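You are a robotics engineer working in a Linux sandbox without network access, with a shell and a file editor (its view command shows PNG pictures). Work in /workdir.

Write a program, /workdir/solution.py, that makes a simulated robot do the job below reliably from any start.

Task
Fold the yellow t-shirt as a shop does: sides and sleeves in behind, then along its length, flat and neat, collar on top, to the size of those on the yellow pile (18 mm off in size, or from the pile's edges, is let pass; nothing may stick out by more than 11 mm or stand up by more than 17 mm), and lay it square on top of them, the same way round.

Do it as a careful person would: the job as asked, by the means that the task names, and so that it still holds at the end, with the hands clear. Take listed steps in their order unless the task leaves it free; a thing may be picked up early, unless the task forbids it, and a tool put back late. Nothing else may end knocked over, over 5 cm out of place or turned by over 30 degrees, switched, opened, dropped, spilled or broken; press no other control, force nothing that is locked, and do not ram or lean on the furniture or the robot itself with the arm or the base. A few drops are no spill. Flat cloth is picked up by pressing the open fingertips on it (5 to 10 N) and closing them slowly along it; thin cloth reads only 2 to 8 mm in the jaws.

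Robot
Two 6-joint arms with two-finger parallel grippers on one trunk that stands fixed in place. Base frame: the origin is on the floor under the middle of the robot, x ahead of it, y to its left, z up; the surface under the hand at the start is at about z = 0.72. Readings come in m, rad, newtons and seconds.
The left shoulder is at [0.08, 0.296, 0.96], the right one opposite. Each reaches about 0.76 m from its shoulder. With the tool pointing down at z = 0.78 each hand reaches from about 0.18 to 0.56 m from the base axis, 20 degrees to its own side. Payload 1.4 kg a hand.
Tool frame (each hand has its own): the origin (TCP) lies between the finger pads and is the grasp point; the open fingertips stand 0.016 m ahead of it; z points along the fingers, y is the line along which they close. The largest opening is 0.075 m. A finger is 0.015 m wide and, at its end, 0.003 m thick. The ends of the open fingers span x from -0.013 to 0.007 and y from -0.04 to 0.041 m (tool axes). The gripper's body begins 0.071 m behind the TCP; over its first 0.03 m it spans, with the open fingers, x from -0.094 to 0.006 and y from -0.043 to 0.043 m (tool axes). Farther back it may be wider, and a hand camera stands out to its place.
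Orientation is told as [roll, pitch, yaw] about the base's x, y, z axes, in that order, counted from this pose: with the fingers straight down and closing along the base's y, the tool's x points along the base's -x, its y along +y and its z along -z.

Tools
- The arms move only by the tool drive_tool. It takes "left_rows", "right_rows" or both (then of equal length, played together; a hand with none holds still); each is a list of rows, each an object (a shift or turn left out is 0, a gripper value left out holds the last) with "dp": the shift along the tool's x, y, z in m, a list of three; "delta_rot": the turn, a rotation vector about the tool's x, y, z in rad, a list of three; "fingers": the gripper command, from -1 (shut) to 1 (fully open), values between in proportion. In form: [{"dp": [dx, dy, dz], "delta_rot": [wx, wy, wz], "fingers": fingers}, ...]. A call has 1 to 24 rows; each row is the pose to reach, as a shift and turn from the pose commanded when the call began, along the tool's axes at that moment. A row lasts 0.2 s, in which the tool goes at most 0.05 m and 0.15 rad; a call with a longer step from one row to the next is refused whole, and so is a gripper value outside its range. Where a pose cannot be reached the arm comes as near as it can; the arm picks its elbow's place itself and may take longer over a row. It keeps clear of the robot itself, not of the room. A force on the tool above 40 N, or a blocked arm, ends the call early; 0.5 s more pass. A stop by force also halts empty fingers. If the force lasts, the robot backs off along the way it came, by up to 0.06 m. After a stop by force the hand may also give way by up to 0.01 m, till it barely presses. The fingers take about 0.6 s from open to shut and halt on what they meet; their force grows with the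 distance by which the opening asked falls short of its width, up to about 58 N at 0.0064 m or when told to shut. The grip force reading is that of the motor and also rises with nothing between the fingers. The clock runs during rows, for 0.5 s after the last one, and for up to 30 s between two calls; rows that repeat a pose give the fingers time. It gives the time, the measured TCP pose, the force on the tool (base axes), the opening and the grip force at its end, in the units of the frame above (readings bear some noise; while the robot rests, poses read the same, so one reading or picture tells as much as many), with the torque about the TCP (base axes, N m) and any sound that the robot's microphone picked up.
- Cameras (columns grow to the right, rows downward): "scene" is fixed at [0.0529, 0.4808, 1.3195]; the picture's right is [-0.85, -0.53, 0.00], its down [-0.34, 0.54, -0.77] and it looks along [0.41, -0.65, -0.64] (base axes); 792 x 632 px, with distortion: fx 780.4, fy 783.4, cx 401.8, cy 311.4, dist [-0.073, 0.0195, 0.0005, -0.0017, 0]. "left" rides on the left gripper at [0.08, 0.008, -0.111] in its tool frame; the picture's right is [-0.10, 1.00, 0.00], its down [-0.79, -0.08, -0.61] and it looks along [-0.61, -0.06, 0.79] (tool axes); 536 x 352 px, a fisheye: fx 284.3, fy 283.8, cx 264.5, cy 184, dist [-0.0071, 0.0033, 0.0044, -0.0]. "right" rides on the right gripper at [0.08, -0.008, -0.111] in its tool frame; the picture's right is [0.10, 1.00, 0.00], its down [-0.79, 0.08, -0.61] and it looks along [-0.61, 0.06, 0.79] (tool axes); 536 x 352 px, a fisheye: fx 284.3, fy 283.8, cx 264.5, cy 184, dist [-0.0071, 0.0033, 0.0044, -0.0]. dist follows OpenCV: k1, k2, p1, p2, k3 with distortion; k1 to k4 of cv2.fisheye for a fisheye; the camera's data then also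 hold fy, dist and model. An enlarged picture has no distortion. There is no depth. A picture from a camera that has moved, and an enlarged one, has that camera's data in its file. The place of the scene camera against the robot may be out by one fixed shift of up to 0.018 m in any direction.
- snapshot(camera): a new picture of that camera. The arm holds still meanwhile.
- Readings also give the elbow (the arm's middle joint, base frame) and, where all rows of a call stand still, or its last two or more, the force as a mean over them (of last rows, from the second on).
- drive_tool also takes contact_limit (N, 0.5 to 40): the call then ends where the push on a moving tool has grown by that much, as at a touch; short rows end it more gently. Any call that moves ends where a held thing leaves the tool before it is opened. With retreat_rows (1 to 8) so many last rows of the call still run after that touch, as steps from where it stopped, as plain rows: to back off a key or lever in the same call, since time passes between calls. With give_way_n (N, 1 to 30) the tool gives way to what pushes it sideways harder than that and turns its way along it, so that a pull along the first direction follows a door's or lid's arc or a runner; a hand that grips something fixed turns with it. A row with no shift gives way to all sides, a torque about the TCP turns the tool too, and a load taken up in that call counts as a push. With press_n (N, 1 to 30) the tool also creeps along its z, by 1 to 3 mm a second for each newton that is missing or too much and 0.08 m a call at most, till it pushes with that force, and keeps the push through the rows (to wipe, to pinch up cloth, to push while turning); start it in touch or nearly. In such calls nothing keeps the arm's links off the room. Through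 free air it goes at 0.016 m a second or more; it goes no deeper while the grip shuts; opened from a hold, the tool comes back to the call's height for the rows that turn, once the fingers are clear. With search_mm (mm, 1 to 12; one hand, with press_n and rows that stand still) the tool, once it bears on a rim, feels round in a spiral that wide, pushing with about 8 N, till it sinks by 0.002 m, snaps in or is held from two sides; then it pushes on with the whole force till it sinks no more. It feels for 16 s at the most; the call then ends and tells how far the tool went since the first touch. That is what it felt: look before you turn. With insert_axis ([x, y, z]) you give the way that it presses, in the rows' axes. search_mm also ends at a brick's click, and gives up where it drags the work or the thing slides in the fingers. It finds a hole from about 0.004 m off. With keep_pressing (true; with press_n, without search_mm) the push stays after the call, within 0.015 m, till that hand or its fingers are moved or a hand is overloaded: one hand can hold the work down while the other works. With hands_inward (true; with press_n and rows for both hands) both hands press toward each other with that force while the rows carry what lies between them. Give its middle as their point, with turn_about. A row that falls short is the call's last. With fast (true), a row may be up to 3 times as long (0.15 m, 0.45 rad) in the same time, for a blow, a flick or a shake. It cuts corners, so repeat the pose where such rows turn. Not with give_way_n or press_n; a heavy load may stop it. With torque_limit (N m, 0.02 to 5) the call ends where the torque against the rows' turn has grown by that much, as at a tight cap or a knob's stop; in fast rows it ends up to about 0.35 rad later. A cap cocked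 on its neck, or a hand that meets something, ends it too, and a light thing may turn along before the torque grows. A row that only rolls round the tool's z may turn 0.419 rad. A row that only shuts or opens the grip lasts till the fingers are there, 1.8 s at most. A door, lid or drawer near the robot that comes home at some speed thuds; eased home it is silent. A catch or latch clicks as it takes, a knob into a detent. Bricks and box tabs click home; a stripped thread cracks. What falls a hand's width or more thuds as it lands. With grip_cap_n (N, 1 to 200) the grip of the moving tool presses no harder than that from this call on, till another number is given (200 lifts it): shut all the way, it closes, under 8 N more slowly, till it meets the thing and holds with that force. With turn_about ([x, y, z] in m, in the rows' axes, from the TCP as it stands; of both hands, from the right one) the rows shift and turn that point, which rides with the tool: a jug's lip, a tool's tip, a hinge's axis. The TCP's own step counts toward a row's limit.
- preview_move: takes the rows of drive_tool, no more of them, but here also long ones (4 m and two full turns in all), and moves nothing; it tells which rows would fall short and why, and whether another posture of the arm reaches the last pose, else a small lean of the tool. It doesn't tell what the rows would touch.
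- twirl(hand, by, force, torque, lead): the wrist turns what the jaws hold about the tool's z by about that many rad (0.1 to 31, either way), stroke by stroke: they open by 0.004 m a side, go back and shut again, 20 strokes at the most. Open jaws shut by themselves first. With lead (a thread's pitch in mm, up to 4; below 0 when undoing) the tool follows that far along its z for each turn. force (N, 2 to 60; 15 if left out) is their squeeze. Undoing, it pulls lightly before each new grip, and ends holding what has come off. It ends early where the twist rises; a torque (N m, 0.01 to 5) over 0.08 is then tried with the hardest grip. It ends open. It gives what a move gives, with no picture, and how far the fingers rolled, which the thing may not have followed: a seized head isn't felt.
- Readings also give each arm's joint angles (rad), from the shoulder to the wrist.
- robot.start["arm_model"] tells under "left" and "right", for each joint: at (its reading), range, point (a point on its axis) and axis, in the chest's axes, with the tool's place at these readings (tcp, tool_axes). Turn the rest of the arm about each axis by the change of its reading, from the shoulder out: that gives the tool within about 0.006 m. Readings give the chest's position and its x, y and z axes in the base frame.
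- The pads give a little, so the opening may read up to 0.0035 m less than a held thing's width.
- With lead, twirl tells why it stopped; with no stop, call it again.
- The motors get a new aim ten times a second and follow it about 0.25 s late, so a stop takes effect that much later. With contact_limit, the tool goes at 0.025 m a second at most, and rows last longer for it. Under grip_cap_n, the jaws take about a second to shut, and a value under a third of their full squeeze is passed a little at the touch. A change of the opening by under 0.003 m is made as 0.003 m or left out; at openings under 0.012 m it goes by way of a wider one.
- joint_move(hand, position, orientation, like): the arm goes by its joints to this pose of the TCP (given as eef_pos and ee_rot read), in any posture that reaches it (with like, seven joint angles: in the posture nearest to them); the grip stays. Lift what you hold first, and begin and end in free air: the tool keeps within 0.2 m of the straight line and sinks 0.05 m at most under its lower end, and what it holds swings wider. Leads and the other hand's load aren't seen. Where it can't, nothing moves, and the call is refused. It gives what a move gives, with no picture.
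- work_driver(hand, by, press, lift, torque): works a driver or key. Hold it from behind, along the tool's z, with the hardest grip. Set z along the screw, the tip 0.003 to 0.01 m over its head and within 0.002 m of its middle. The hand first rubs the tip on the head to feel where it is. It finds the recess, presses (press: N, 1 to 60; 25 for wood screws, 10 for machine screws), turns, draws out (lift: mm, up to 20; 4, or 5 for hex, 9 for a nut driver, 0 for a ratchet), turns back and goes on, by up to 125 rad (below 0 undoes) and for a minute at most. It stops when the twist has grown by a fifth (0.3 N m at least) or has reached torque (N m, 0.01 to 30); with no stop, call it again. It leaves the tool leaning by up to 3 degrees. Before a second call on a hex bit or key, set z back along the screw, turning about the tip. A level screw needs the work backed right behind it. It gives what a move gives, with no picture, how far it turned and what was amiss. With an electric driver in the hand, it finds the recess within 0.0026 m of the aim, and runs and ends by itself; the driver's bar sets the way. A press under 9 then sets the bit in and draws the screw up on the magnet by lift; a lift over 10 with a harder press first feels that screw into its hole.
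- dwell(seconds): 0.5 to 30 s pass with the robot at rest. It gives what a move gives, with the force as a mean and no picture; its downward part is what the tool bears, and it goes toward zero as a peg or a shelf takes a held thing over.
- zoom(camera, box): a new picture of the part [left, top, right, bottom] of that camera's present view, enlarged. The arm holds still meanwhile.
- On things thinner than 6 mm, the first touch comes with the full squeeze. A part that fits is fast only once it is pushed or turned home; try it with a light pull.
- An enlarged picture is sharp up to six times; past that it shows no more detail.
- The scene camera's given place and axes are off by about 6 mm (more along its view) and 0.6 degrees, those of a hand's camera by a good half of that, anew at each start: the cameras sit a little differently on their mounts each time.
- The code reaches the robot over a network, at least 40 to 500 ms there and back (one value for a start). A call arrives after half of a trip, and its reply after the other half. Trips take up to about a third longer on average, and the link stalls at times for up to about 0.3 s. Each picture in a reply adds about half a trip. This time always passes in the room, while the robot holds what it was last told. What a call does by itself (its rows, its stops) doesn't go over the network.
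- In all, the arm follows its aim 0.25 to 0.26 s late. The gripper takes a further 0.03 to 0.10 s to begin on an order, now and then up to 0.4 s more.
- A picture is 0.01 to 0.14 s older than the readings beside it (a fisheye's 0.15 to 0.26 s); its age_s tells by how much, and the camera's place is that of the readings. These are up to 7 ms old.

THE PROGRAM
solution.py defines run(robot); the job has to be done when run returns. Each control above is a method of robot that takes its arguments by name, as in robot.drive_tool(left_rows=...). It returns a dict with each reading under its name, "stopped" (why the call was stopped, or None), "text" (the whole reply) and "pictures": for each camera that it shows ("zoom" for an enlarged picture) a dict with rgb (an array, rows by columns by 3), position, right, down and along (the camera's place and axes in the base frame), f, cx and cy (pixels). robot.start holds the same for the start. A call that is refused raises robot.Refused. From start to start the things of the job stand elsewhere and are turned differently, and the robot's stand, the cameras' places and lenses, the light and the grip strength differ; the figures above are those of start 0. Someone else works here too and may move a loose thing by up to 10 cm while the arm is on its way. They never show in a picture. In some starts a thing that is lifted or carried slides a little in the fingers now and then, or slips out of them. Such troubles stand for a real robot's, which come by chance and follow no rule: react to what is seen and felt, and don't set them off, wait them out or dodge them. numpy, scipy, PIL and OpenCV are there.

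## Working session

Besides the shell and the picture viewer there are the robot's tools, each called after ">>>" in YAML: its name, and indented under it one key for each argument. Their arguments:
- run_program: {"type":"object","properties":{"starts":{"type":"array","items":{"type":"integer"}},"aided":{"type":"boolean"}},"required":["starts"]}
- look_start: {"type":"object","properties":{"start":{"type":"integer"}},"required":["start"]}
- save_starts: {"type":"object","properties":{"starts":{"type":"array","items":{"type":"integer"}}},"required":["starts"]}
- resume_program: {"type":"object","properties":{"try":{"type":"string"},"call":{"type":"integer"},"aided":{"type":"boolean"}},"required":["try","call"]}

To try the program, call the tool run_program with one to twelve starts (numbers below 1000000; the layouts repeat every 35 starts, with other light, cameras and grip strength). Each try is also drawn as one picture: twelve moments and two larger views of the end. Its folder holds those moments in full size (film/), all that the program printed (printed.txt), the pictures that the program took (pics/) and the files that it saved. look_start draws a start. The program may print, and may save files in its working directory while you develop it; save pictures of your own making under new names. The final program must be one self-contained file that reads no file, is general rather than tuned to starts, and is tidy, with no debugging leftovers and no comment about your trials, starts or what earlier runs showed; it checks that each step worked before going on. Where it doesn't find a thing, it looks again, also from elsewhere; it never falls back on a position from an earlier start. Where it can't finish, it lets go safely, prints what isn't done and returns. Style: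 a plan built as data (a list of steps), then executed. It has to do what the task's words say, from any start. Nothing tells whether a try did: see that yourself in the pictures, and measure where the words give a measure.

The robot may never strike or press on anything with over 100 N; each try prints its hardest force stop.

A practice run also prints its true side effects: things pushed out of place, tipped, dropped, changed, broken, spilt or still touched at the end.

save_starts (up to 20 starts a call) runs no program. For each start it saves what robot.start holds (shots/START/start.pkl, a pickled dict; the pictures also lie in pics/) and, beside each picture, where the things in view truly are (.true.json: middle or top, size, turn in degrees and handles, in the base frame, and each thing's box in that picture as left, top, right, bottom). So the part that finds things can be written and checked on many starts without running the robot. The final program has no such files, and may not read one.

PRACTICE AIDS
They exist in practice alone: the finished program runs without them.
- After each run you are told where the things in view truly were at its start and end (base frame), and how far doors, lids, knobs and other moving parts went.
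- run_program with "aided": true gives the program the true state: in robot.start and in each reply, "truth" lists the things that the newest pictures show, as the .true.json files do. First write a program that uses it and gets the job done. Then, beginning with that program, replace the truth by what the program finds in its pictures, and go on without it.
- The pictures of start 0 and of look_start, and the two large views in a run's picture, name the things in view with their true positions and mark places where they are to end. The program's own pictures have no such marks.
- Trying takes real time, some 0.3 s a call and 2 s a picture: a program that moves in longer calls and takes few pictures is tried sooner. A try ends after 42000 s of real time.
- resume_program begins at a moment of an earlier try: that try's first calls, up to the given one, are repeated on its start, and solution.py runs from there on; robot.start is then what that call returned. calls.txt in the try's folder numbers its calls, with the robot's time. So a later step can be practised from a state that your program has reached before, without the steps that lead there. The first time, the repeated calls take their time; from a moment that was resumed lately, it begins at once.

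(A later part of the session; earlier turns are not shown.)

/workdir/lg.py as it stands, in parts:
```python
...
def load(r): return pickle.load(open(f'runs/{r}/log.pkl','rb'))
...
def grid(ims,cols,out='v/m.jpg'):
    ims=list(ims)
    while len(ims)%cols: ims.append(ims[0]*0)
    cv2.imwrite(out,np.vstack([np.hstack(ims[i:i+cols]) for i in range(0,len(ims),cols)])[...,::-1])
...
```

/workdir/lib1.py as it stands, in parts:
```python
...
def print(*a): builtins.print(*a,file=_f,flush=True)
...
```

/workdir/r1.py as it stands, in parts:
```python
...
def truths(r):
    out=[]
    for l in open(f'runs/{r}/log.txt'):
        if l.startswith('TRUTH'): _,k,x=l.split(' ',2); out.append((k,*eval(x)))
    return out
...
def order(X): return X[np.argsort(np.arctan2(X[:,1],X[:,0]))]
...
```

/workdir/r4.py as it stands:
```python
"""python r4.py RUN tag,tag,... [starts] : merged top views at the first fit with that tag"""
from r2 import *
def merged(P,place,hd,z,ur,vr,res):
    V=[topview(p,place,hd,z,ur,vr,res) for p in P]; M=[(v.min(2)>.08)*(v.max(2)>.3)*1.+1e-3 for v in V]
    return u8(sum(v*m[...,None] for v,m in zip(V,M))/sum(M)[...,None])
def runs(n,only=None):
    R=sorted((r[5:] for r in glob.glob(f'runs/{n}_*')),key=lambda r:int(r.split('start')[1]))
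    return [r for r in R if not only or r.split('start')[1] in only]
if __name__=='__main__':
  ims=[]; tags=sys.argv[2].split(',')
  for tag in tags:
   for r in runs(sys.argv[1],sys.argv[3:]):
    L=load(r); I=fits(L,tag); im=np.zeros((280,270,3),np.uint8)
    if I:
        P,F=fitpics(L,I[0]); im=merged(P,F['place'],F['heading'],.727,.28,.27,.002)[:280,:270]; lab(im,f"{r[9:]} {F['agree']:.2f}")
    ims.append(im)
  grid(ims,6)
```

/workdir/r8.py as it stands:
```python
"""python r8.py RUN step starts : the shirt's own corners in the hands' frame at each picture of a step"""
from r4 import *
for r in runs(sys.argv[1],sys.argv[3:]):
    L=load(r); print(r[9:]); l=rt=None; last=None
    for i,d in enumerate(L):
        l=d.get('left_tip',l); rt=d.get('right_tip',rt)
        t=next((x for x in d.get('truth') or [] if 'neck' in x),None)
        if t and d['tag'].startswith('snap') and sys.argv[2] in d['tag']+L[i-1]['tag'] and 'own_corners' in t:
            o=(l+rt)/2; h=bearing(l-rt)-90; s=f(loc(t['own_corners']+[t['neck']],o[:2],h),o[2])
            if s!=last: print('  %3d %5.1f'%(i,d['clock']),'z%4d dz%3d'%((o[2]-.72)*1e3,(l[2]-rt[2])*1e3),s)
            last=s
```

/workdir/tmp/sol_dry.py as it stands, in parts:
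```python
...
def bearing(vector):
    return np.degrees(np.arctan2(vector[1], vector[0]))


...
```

View /workdir/v/m.jpg

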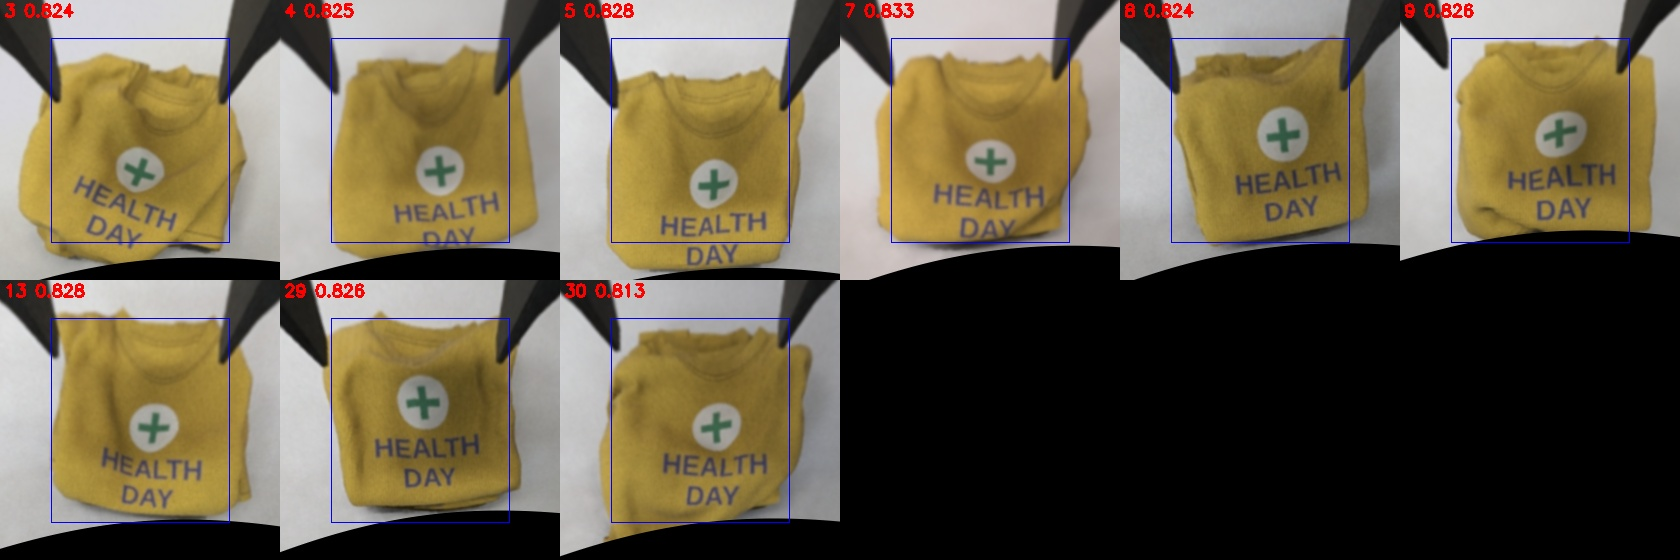

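```bash
cd /workdir && cat > r9.py <<'EOF'
"""python r9.py RUN start substring cam scale cols : extra snapshots after calls with that tag"""
from r4 import *
ims=[]; sc=float(sys.argv[5])
for r in runs(sys.argv[1],sys.argv[2].split(',')):
    L=load(r)
    for i,d in enumerate(L):
        if any(s in d.get('after','')+d.get('mark','') for s in sys.argv[3].split(',')):
            for cam,p in d['pictures'].items():
                if cam in sys.argv[4].split(',') and d['tag'].startswith('snap'):
                    im=np.ascontiguousarray(p['rgb'][...,::-1]); im=cv2.resize(im,(int(536*sc),int(352*sc)) if cam!='scene' else (int(536*sc),int(352*sc)),interpolation=cv2.INTER_AREA) if cam!='scene' else cv2.resize(im[-450:,:686],(int(536*sc),int(352*sc)),interpolation=cv2.INTER_AREA)
                    ims.append(lab(im,f"{r[9:]} {i} {cam[0]} {(d.get('after') or d.get('mark'))[-16:]}"))
grid(ims,int(sys.argv[6]))
EOF
python r9.py 023 29 lay_on_pile left,right,scene 0.7 4; python r8.py 023 lay_on_pile 29 8 5
```

```text
5
  107 161.1 z 117 dz  0 (  77   57 -107) (  66  -82 -111) (-133 -117 -115) (-120   61 -106) (  49  -26 -110)
  110 163.2 z  47 dz -1 (  66   60 -37) (  64  -79 -41) (-133 -127 -45) (-131   51 -36) (  44  -24 -40)
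  115 174.8 z   9 dz  3 (  65   52   0) (  62  -66  -3) (-132 -123  -7) (-130   55   1) (  43  -20  -2)
  118 176.7 z  50 dz -1 (  67   62 -19) (  63  -75 -41) (-121 -125 -49) (-122   54 -40) (  46  -19  -9)
  119 176.7 z  50 dz -1 (  67   62 -19) (  62  -75 -41) (-121 -125 -49) (-122   54 -40) (  46  -19  -9)
  122 182.9 z 271 dz  1 (  61   67   0) (  57  -69 -42) (   2 -127 -148) ( -33   56 -146) (  41  -13   3)
  123 182.9 z 271 dz  1 (  61   67   0) (  57  -69 -42) (   2 -128 -147) ( -31   56 -146) (  41  -13   3)
  124 182.9 z 271 dz  1 (  61   67   0) (  57  -69 -42) (   1 -128 -147) ( -31   56 -146) (  41  -13   3)
  126 186.0 z 180 dz -1 (  61   63  -6) (  55  -72 -47) ( -77 -122 -126) (-107   51 -110) (  45  -16  -5)
  127 186.0 z 180 dz -1 (  61   62  -6) (  55  -72 -48) ( -77 -122 -126) (-107   51 -110) (  45  -16  -6)
  128 186.0 z 180 dz -1 (  61   62  -7) (  55  -72 -47) ( -77 -122 -126) (-107   51 -110) (  45  -16  -6)
  130 189.2 z  75 dz 10 (  57   55  -1) (  47  -57  -5) (-135 -103 -37) (-142   62  -1) (  37  -17   1)
  134 192.4 z 145 dz -8 (  60   73 -72) (  61  -42 -73) (-120 -102 -107) (-138   66 -71) (  45   -6 -70)
8
   78 123.8 z 138 dz  0 ( -53   47 -137) ( -48  -19 -137) (  -2   41 -122) (  10  -40 -116) (  79  -10 -136)
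   81 125.7 z  69 dz -1 ( -46   36 -68) ( -39  -30 -68) (   4   32 -53) (  20  -48 -47) (  87  -17 -67)
   86 131.0 z  31 dz  8 ( -40   33 -30) ( -34  -32 -30) (  10   29 -15) (  25  -51  -9) (  93  -20 -29)
   93 139.7 z 140 dz  0 ( -49   46 -139) ( -44  -20 -139) (   1   40 -124) (  14  -41 -118) (  83  -12 -138)
   96 141.8 z  69 dz  0 ( -45   38 -68) ( -37  -27 -68) (   6   35 -53) (  22  -45 -47) (  89  -13 -67)
  101 147.2 z  28 dz  7 ( -44   37 -27) ( -37  -28 -27) (   6   33 -12) (  22  -47  -6) (  90  -15 -26)
  108 155.9 z 139 dz  0 ( -48   45 -138) ( -43  -20 -138) (   2   40 -123) (  15  -41 -117) (  84  -12 -137)
  111 157.9 z  68 dz  0 ( -47   36 -67) ( -39  -29 -67) (   3   33 -52) (  20  -47 -46) (  88  -14 -66)
  116 169.3 z  15 dz  6 ( -45   32 -14) ( -36  -28 -14) (   8   31  -2) (  25  -46   6) (  95  -18 -13)
  119 171.1 z  52 dz  0 ( -28   41 -51) ( -14  -40 -51) (  10   30 -19) (  23  -45  -4) (  73  -22 -40)
  120 171.1 z  52 dz  0 ( -27   41 -51) ( -14  -40 -51) (  10   30 -19) (  23  -45  -4) (  74  -22 -40)
  121 171.1 z  52 dz  0 ( -27   41 -51) ( -14  -40 -51) (  10   30 -19) (  23  -45  -4) (  74  -23 -41)
  123 176.4 z 246 dz -2 (  24   72 -69) (  41  -45 -64) (  11   36 -14) (  20  -37   4) (  66  -19 -26)
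  124 176.4 z 246 dz -2 (  24   72 -69) (  40  -46 -64) (  11   36 -14) (  20  -37   4) (  66  -19 -26)
  125 176.4 z 246 dz -2 (  24   72 -69) (  40  -45 -64) (  11   36 -14) (  20  -37   4) (  66  -19 -26)
  127 179.5 z 165 dz  0 (  19   73 -70) (  37  -45 -66) (   9   36 -15) (  19  -37   3) (  63  -18 -29)
  128 179.5 z 165 dz  0 (  19   73 -70) (  39  -45 -66) (   9   36 -15) (  19  -37   3) (  63  -18 -29)
  129 179.5 z 165 dz  0 (  19   74 -70) (  37  -45 -66) (   9   36 -15) (  19  -37   3) (  63  -18 -30)
  131 182.1 z  79 dz  6 (  -4   76 -16) (  12  -46 -15) (   2   38   1) (  17  -35  14) (  52  -18 -15)
  135 185.0 z 164 dz -6 (   4   87 -101) (  20  -44 -100) (  13   42 -83) (  26  -31 -69) (  61  -15 -100)
29
   78 126.3 z 120 dz  0 ( -53   30 -119) ( -44  -40 -119) (  -1   32 -112) (   0  -28 -103) (  73    3 -118)
   81 128.1 z  50 dz  0 ( -42   33 -49) ( -36  -38 -49) (   9   32 -42) (   7  -28 -33) (  83    0 -48)
   86 134.6 z   8 dz  3 ( -40   23  -6) ( -31  -34  -7) (  16   29   1) (  15  -28  11) (  91   -4  -6)
   89 136.2 z  51 dz  0 ( -21   40 -49) (  -6  -56 -49) (  20   27 -21) (  21  -24 -12) (  79   -6 -26)
   90 136.2 z  51 dz  0 ( -21   40 -50) (  -6  -56 -49) (  20   27 -21) (  21  -24 -12) (  79   -6 -26)
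   93 141.6 z 245 dz -4 (  28   63 -76) (  38  -64 -51) (  33   26 -25) (  31  -21  -8) (  76  -10 -18)
   94 141.6 z 245 dz -4 (  29   63 -76) (  38  -64 -51) (  33   26 -25) (  31  -21  -8) (  76  -10 -18)
   95 141.6 z 245 dz -4 (  29   63 -76) (  38  -64 -51) (  33   26 -25) (  32  -21  -8) (  76  -10 -18)
   97 144.4 z 164 dz -1 (  24   65 -76) (  35  -63 -53) (  30   27 -24) (  30  -20  -8) (  73   -8 -21)
   98 144.4 z 164 dz -1 (  23   64 -76) (  35  -63 -53) (  30   27 -25) (  30  -20  -8) (  73   -8 -21)
   99 144.4 z 164 dz -1 (  23   64 -76) (  35  -63 -53) (  30   27 -24) (  30  -20  -8) (  73   -8 -21)
  101 147.0 z  74 dz  5 (  -4   69 -11) (  14  -59 -11) (  15   29  -8) (  23  -21   3) (  65   -5 -10)
  105 149.8 z 147 dz -5 (   3   78 -84) (  20  -61 -83) (  21   32 -78) (  28  -19 -69) (  74   -2 -83)
```

View /workdir/v/m.jpg

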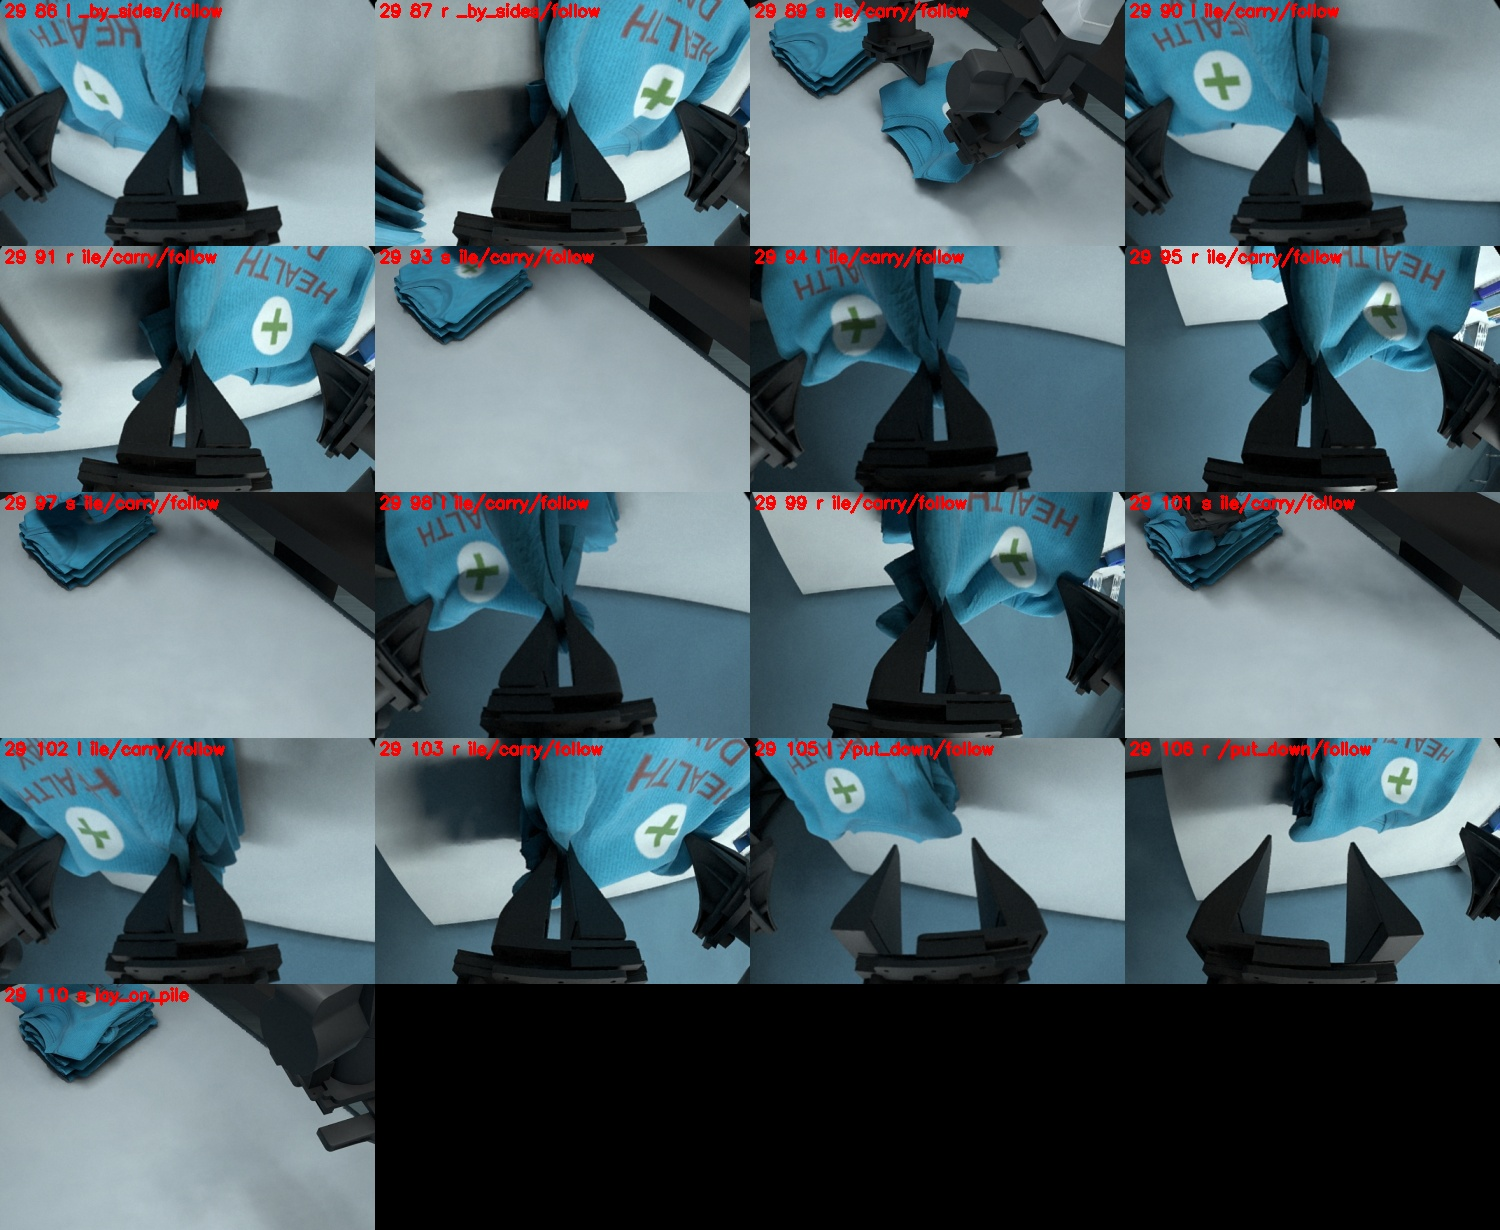

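```bash
cd /workdir && sed -i "s/p\['rgb'\]\[...,::-1\]/p['rgb']/" r9.py && python r9.py 023 16,30,9,34,8 take_by_sides left,right 0.7 4; grep -n -A3 "take_by_sides" runs/023_start16/log.txt | head -80
```

```text
146:77 lay_on_pile/take_by_sides/move/follow 11 t=124.6 real=3630 
147-      l [0.4092 0.1968 0.8369] off [-0.2  0.  -0.7] F [-2.7, 0.6, 0.4] 0.0447
148-      r [ 0.3969 -0.0597  0.8386] off [-0.4 -1.   1. ] F [-1.2, -0.8, -0.2] 0.045
149-  FIT 79 PACKET [0.3617 0.0696] -2.3 [ -2  11 -13  15  -2 -18   3   4  13 -12] 73 0.99 cpu 0.02
150:80 lay_on_pile/take_by_sides/move/follow 5 t=126.7 real=3639 
151-      l [0.4063 0.1804 0.7693] off [ 0.2 -0.4  1.7] F [-0.5, 0.4, 2.0] 0.0447
152-      r [ 0.3881 -0.0513  0.7682] off [-0.1  0.5  0.7] F [-0.3, -1.5, 1.1] 0.045
153-  FIT 82 PACKET [0.3569 0.067 ] -2.4 [  0  13 -15  17  -3 -18   4   0  13 -12] 38 0.93 cpu 0.03
154:83 lay_on_pile/take_by_sides/press/move/follow 4 t=128.5 real=3674 
155-      l [0.3997 0.1743 0.7356] off [-0.3  0.5  0.1] F [-2.3, 1.6, 2.8] 0.0447
156-      r [ 0.3839 -0.0497  0.7368] off [0.4 0.1 1.3] F [0.7, 0.1, 0.9] 0.045
157:84 lay_on_pile/take_by_sides/press 8 t=130.7 real=3793 
158-      l [0.3997 0.1739 0.7349] off [-0.3  0.1 -0.6] F [-2.2, 1.7, 7.8] 0.0447
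159-      r [ 0.3847 -0.0469  0.7247] off [  1.2   3.  -10.8] F [-1.6, -3.0, 7.4] 0.045
160:85 lay_on_pile/take_by_sides/follow 9 t=138.0 real=4264 
161-      l [0.3993 0.1581 0.7295] off [-0.2  1.1 -1.8] F [0.6, 0.9, 3.8] 0.0
162-      r [ 0.3879 -0.0293  0.7212] off [2.3 3.9 0. ] F [-1.0, -2.0, 5.2] 0.0042
163-TROUBLE the left hand does not hold the cloth
--
174:93 lay_on_pile/take_by_sides/move/follow 9 t=147.4 real=4497 
175-      l [0.4017 0.1933 0.8399] off [-0.4  0.7  2.3] F [0.2, 0.7, 0.3] 0.045
176-      r [ 0.4022 -0.0519  0.8375] off [ 0.2 -0.5 -0.1] F [-1.5, -0.5, 1.4] 0.045
177-  FIT 95 PACKET [0.365  0.0719] -1.4 [ -4  11 -12   9   1 -12   2   5  13 -12] 80 0.98 cpu 0.01
178:96 lay_on_pile/take_by_sides/move/follow 5 t=149.4 real=4506 
179-      l [0.4109 0.1782 0.7672] off [ 2.1 -0.7 -0.4] F [0.6, -0.3, 0.5] 0.045
180-      r [ 0.3935 -0.0451  0.7705] off [0.1 0.1 2.9] F [0.6, -0.3, 0.2] 0.045
181-  FIT 98 PACKET [0.3567 0.069 ] -1.7 [ -3  11 -13  11   0 -15  -1   3  17 -10] 50 0.94 cpu 0.01
182:99 lay_on_pile/take_by_sides/press/move/follow 4 t=151.3 real=4529 
183-      l [0.3985 0.1712 0.7361] off [-2.3 -0.7  0.5] F [-0.1, 0.6, 3.8] 0.045
184-      r [ 0.3855 -0.0425  0.7351] off [-0.8  0.6 -0.5] F [0.6, -0.5, 1.9] 0.045
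185:100 lay_on_pile/take_by_sides/press 8 t=153.5 real=4627 
186-      l [0.3986 0.1708 0.7353] off [-2.2 -1.1 -0.3] F [-2.1, 3.1, 9.1] 0.045
187-      r [ 0.3853 -0.04    0.7248] off [ -1.    3.1 -10.8] F [-3.4, -3.3, 8.3] 0.045
188:101 lay_on_pile/take_by_sides/follow 9 t=156.2 real=4755 
189-      l [0.3983 0.1569 0.7308] off [-2.1  1.8 -0.9] F [-2.0, 0.4, 3.8] 0.0
190-      r [ 0.3884 -0.0267  0.7201] off [ 0.2 -0.3 -1.1] F [-2.4, -1.2, 4.3] 0.0012
191-TROUBLE the left hand does not hold the cloth
--
199:108 lay_on_pile/take_by_sides/move/follow 9 t=164.0 real=4899 
200-      l [0.4044 0.1942 0.8384] off [-0.2  0.9  0.8] F [1.2, 0.0, 0.3] 0.045
201-      r [ 0.4052 -0.0551  0.8384] off [ 0.5 -2.4  0.8] F [0.5, 0.6, 0.5] 0.045
202-  FIT 110 PACKET [0.3663 0.0731] -1.4 [ -2  10 -13  11   0 -14   1   5  13 -13] 79 0.99 cpu 0.02
203:111 lay_on_pile/take_by_sides/move/follow 5 t=166.1 real=4909 
204-      l [0.4088 0.1832 0.7679] off [-0.5  1.5  0.3] F [-2.5, 0.1, 0.1] 0.045
205-      r [ 0.394  -0.044   0.7686] off [-1.   1.1  1. ] F [0.2, -0.2, 1.1] 0.045
206-  FIT 113 PACKET [0.3583 0.0708] -1.2 [ -1  10 -13  14  -1 -16  -1   3  16 -11] 55 0.95 cpu 0.02
207:114 lay_on_pile/take_by_sides/press/move/follow 4 t=168.0 real=4939 
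208-      l [0.4013 0.1737 0.7366] off [ 0.7 -1.8  1.1] F [1.1, 0.6, 0.9] 0.045
209-      r [ 0.3886 -0.0421  0.7354] off [-0.1  0.1 -0.1] F [0.7, 0.0, 1.4] 0.045
210:115 lay_on_pile/take_by_sides/press 8 t=170.2 real=5038 
211-      l [0.401  0.1733 0.7355] off [ 0.4 -2.1 -0.1] F [-0.5, 2.5, 9.1] 0.045
212-      r [ 0.3891 -0.0387  0.7247] off [  0.4   3.5 -10.9] F [-3.3, -3.8, 7.5] 0.045
213:116 lay_on_pile/take_by_sides/follow 9 t=172.8 real=5153 
214-      l [0.4007 0.1602 0.7306] off [ 0.3  1.7 -1.3] F [-1.1, 1.5, 3.9] 0.0
215-      r [ 0.3917 -0.0277  0.7201] off [ 1.2 -2.3 -1.1] F [-1.7, -1.8, 3.3] 0.0018
216-TROUBLE the left hand does not hold the cloth
```

View /workdir/v/m.jpg

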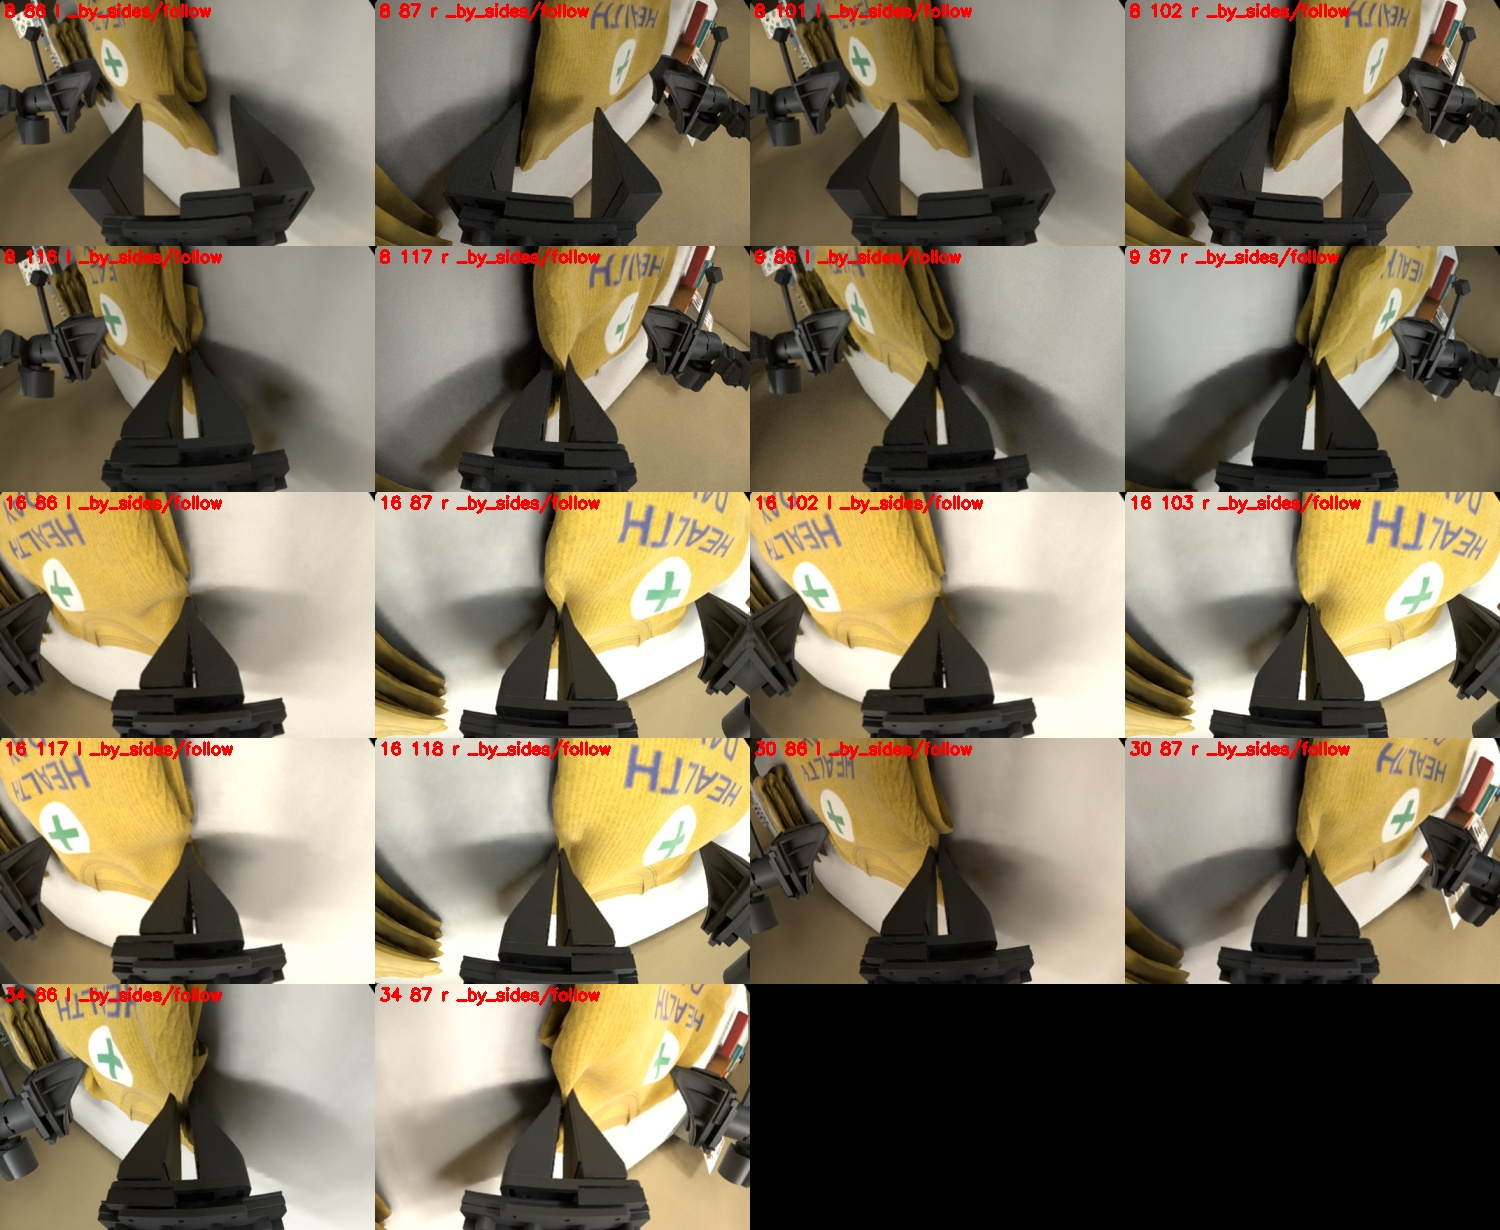

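```bash
cd /workdir && cat > r10.py <<'EOF'
from r4 import *
for r in runs(sys.argv[1],sys.argv[2:]):
    v=eval(open(f'runs/{r}/log.txt').readline()[4:]); print(r[9:],v)
    for k,t,pl in truths(r):
        if t and k=='turn_strip':
            nk=np.array(t['neck'][:2]); c=np.array(t['centre'][:2]); h=bearing(nk-c)
        if t and k in('turn_strip','fold_in_half','turn_hem_under'):
            nk=np.array(t['neck'][:2])
            print('   ',k[-5:],f(order(loc(t['corners'],nk,h))),'own',f(loc(t['own_corners'],nk,h),.72),t['top_z'])
EOF
python r10.py 021; cat src/c_shapes.py; grep -m1 "TRUTH fold_in_half" runs/023_start29/log.txt
```

```text
3 {'GRIP_LEAN': 38, 'GRIP_OPENING': 0.06, 'GRIP_PUSH': 0.018, 'GRIP_PIN': False, 'GRIP_BITE': 0.012, 'CUFFING': True, 'FOLD_HEIGHT': 0.135}
    strip (-472  -95) (  -3 -101) ( -12  110) (-468  102) own (-468   37   2) (-466  -20   2) ( -90   27   1) ( -88  -20   5) 0.745
    under (-361  -95) (  -5 -101) ( -11  110) (-380  101) own (-317   74   1) (-325   -2   1) ( -85   28   1) ( -87  -21   5) 0.759
    _half (-218 -113) (  -8 -110) ( -11  109) (-228  103) own ( -74   47  21) ( -82  -28  11) ( -73   18   2) ( -77  -30  24) 0.762
4 {'GRIP_LEAN': 52, 'GRIP_OPENING': 0.06, 'GRIP_PUSH': 0.026, 'GRIP_PIN': False, 'GRIP_BITE': 0.016, 'CUFFING': True, 'FOLD_HEIGHT': 0.135}
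    strip (-477  -81) ( -18 -121) ( -10  103) (-465  110) own (-469   41   2) (-468   -7   1) ( -78   23   1) ( -84  -51   5) 0.739
    under (-369  -80) ( -20 -122) (  -6  102) (-375  107) own (-325   52   2) (-336  -35   1) ( -77   25   1) ( -86  -49   5) 0.758
    _half (-241  -93) ( -26 -129) (  -5  110) (-224  112) own ( -79   22  18) ( -93  -58  23) ( -61   15   1) ( -76  -43  15) 0.763
5 {'GRIP_LEAN': 22, 'GRIP_OPENING': 0.055, 'GRIP_PUSH': 0.028, 'GRIP_PIN': True, 'GRIP_BITE': 0.02, 'CUFFING': True, 'FOLD_HEIGHT': 0.135}
    strip (-469  -86) (   1  -92) ( -17  102) (-472   81) own (-473   15   2) (-467    0   2) ( -95   56   1) ( -82  -52   9) 0.74
    under (-367  -83) (  -2  -92) ( -12  102) (-369   89) own (-341   36   1) (-338  -17   1) ( -93   60   1) ( -84  -51   9) 0.76
    _half (-227  -72) (   0  -87) (  -5  106) (-226  110) own ( -88   43  21) ( -86    0  17) ( -81   71   4) ( -73  -41  30) 0.767
7 {'GRIP_LEAN': 38, 'GRIP_OPENING': 0.06, 'GRIP_PUSH': 0.018, 'GRIP_PIN': False, 'GRIP_BITE': 0.012, 'CUFFING': True, 'FOLD_HEIGHT': 0.16}
    strip (-478  -86) ( -12 -112) ( -12  103) (-472   94) own (-472   25   2) (-470  -11   2) ( -89   35   1) ( -90  -34   5) 0.743
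    under (-368 -100) ( -10 -113) ( -18  107) (-361   88) own (-323   34   1) (-311  -25   4) ( -88   34   1) ( -89  -36   5) 0.761
    _half (-240  -91) ( -13 -121) (  -6  108) (-228  106) own ( -63   38  13) ( -66  -21   5) ( -58   22   3) ( -66  -31  16) 0.753
8 {'GRIP_LEAN': 52, 'GRIP_OPENING': 0.06, 'GRIP_PUSH': 0.026, 'GRIP_PIN': False, 'GRIP_BITE': 0.016, 'CUFFING': False, 'FOLD_HEIGHT': 0.175, 'STRIP_PLACE': [0.48, 0.07]}
    strip (-480  -96) ( -13 -112) ( -12  108) (-469  108) own (-470   44   2) (-476  -29   1) ( -96   33   1) ( -89  -30   5) 0.741
    under (-480  -96) ( -13 -112) ( -12  108) (-469  108) own (-470   44   2) (-476  -29   1) ( -96   33   1) ( -89  -30   5) 0.741
    _half (-231 -100) ( -19 -128) ( -18  129) (-225  103) own (-101   39   1) (-115  -39   1) ( -80  -10   7) ( -68    0   2) 0.758
9 {'GRIP_LEAN': 52, 'GRIP_OPENING': 0.06, 'GRIP_PUSH': 0.026, 'GRIP_PIN': False, 'GRIP_BITE': 0.016, 'CUFFING': False, 'FOLD_HEIGHT': 0.145, 'STRIP_PLACE': [0.48, 0.07]}
    strip (-479  -94) (  -7 -101) ( -17  110) (-475   88) own (-475   21   2) (-475  -18   1) ( -94   51   1) ( -83  -45   6) 0.74
    under (-479  -94) (  -7 -101) ( -17  110) (-475   88) own (-475   21   2) (-475  -18   1) ( -94   51   1) ( -83  -45   6) 0.74
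    _half (-236  -96) (  -7 -102) ( -14  118) (-230  103) own (-118   26   1) (-117  -15   1) ( -77   46  13) ( -68  -29  17) 0.752
13 {'GRIP_LEAN': 52, 'GRIP_OPENING': 0.06, 'GRIP_PUSH': 0.026, 'GRIP_PIN': False, 'GRIP_BITE': 0.016, 'CUFFING': True, 'FOLD_HEIGHT': 0.16}
    strip (-476  -95) (  -7 -103) ( -12  101) (-472   93) own (-473   25   2) (-473  -18   1) ( -81   51   1) ( -86  -48   6) 0.741
    under (-370 -104) (  -3 -103) ( -14  101) (-367   84) own (-339   52   2) (-328  -41   2) ( -83   49   1) ( -84  -51   6) 0.764
    _half (-239  -89) ( -11 -110) ( -13  110) (-227  104) own ( -72   63   2) ( -64  -28   4) ( -72   42   5) ( -74  -35  20) 0.761
16 {'GRIP_LEAN': 22, 'GRIP_OPENING': 0.055, 'GRIP_PUSH': 0.028, 'GRIP_PIN': True, 'GRIP_BITE': 0.02, 'CUFFING': False, 'FOLD_HEIGHT': 0.145, 'STRIP_PLACE': [0.48, 0.07]}
    strip (-475 -108) (  -5  -92) ( -20  117) (-472   76) own (-467    5   2) (-476  -34   1) (-105   66   1) ( -75  -34   5) 0.743
    under (-475 -108) (  -5  -92) ( -20  117) (-472   76) own (-467    5   2) (-476  -34   1) (-105   66   1) ( -75  -34   5) 0.743
    _half (-225  -84) (  -4  -94) ( -18  120) (-236   97) own (-139   33   1) (-142  -12   1) ( -91   60  14) ( -67  -12   6) 0.76
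26 {'GRIP_LEAN': 22, 'GRIP_OPENING': 0.055, 'GRIP_PUSH': 0.028, 'GRIP_PIN': True, 'GRIP_BITE': 0.02, 'CUFFING': True, 'FOLD_HEIGHT': 0.16}
    strip (-476  -94) (  -2  -92) ( -17  110) (-476   82) own (-474    7   2) (-475  -14   2) (-103   61   1) ( -79  -51   5) 0.741
    under (-387  -78) (  -2  -92) ( -15  110) (-360   86) own (-340   53   1) (-367   -5   2) ( -98   65   1) ( -79  -50   5) 0.758
    _half (-224  -94) (   0 -101) (  -9  108) (-224   92) own ( -73   60   2) (-109    0   1) ( -63   48  18) ( -69  -47   9) 0.764
29 {'GRIP_LEAN': 22, 'GRIP_OPENING': 0.055, 'GRIP_PUSH': 0.028, 'GRIP_PIN': True, 'GRIP_BITE': 0.02, 'CUFFING': False, 'FOLD_HEIGHT': 0.175, 'STRIP_PLACE': [0.48, 0.07]}
    strip (-478  -96) ( -12 -114) ( -11  106) (-464  101) own (-468   46   2) (-474  -28   1) ( -84   40   1) ( -85  -39   9) 0.749
    under (-478  -96) ( -12 -114) ( -11  106) (-464  101) own (-468   46   2) (-474  -28   1) ( -84   40   1) ( -85  -39   9) 0.749
    _half (-228 -106) ( -14 -124) ( -20  130) (-229   95) own ( -97   45   1) (-115  -29   1) ( -64    0   5) ( -58   -7   8) 0.755
30 {'GRIP_LEAN': 38, 'GRIP_OPENING': 0.06, 'GRIP_PUSH': 0.018, 'GRIP_PIN': False, 'GRIP_BITE': 0.012, 'CUFFING': False, 'FOLD_HEIGHT': 0.145, 'STRIP_PLACE': [0.48, 0.07]}
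    strip (-480  -89) ( -12 -112) ( -13  109) (-475  101) own (-474   34   2) (-471  -14   1) ( -90   31   1) ( -86  -48   5) 0.738
    under (-480  -89) ( -12 -112) ( -13  109) (-475  101) own (-474   34   2) (-471  -14   1) ( -90   31   1) ( -86  -48   5) 0.738
34 {'GRIP_LEAN': 38, 'GRIP_OPENING': 0.06, 'GRIP_PUSH': 0.018, 'GRIP_PIN': False, 'GRIP_BITE': 0.012, 'CUFFING': False, 'FOLD_HEIGHT': 0.175, 'STRIP_PLACE': [0.48, 0.07]}
    strip (-477  -82) ( -14 -109) ( -12   98) (-471  104) own (-474   37   2) (-465   -1   2) ( -79   21   1) ( -87  -42   5) 0.745
    under (-477  -82) ( -14 -109) ( -12   98) (-471  104) own (-474   37   2) (-465   -1   2) ( -79   21   1) ( -87  -42   5) 0.745
    _half (-235 -100) ( -10 -114) ( -23  131) (-228   96) own ( -72   33   2) ( -98  -15   1) ( -73   -2   1) ( -57    0   4) 0.763


# ---------------------------------------------------------------- the shirts

HEM, SHOULDER, NECK = -0.2435, 0.231, 0.2435      # places along the flat shirt, from its middle
BADGE = 0.1165
WIDTH, LENGTH, PILE_TOP = 0.215, 0.244, TABLE + 0.058
HALF = 0.101                                      # half the width of the strip that the side folds leave
CUFF = 0.16                                       # how much of the hem's end is turned under first
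COLLAR = [(NECK, 0.071), (0.257, 0.059), (0.2465, 0.038), (0.242, 0.015)]
OPEN_SIDE = [(HEM, 0.184), (0.0515, 0.185), (0.0385, 0.222), (0.1395, 0.286), (0.2155, 0.150)]


def both_sides(left, *height):
    return [(u, v, *height) for u, v in left] + [(u, -v, *height) for u, v in reversed(left)]


FLAT = Shape(both_sides(OPEN_SIDE + COLLAR, TABLE + 0.0035), TABLE + 0.006, 0.002, (BADGE, 0))
SHIRT = Shape(FLAT.corners, FLAT.top, 0.002, FLAT.badge, both_sides([(HEM, 0.184), (0.05, 0.185), (0.14, 0.286)]) + [(NECK, 0)])
STRIP_SIDE = [(HEM, HALF - 0.005), (0, HALF), (SHOULDER, HALF + 0.005)]
STRIP = Shape(both_sides(STRIP_SIDE + COLLAR, TABLE + 0.010), TABLE + 0.013, 0.004, (BADGE, 0), both_sides(STRIP_SIDE) + [(BADGE, 0)])
CUFF_SIDE = [(HEM + CUFF + 0.007, HALF - 0.002), (0.07, HALF + 0.002), STRIP_SIDE[2]]
CUFFED = Shape(both_sides(CUFF_SIDE + COLLAR, TABLE + 0.011), TABLE + 0.014, 0.004, (BADGE, 0), both_sides(CUFF_SIDE) + [(BADGE, 0)])
PACKET_SIDE = [(-0.12, HALF - 0.003), (SHOULDER - 0.12, HALF + 0.005)]
PACKET = Shape(both_sides(PACKET_SIDE + [(u - 0.12, v) for u, v in COLLAR], TABLE + 0.015), TABLE + 0.024, 0.005, (BADGE - 0.12, 0),
               both_sides(PACKET_SIDE) + [(BADGE - 0.12, 0)])
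PILE = Shape([(u, v, TABLE + 0.048) for u, v in [
    (-0.106, 0.090), (-0.052, 0.098), (0.024, 0.103), (0.090, 0.103), (0.123, 0.072), (0.120, -0.050), (0.113, -0.090),
    (0.090, -0.112), (0.0, -0.112), (-0.050, -0.108), (-0.110, -0.099), (-0.114, -0.040), (-0.110, 0.045)]],
    TABLE + 0.053, 0.003, (-0.014, 0.003), tall=True)
PILE_NEAR_HALF = Shape(PILE.corners, PILE.top, 0.003, PILE.badge, keep=lambda point: point[0] < 0, tall=True)
ON_PILE = Shape(both_sides([(-0.122, 0.102), (0.105, 0.11), (0.122, 0.075)], PILE_TOP + 0.012), PILE_TOP + 0.025, 0.004, (-0.01, 0),
                both_sides([(-0.122, 0.102), (0.105, 0.11)]) + [(-0.01, 0)], tall=True)
TRUTH fold_in_half ({'name': 'yellow t-shirt', 'centre': [0.348, 0.048, 0.734], 'corners': [[0.25, -0.055, 0.73], [0.465, -0.067, 0.729], [0.465, 0.158, 0.729], [0.254, 0.15, 0.738]], 'top_z': 0.763, 'own_corners': [[0.35, 0.074, 0.721], [0.359, 0.003, 0.721], [0.402, 0.076, 0.728], [0.403, 0.015, 0.737]], 'lies_open': 0.29, 'neck': [0.477, 0.047, 0.722]}, [([0.46, -0.391, 0.73], 1.0), ([0.469, -0.394, 0.751], 3.0), ([0.456, -0.395, 0.772], 2.0)])
```

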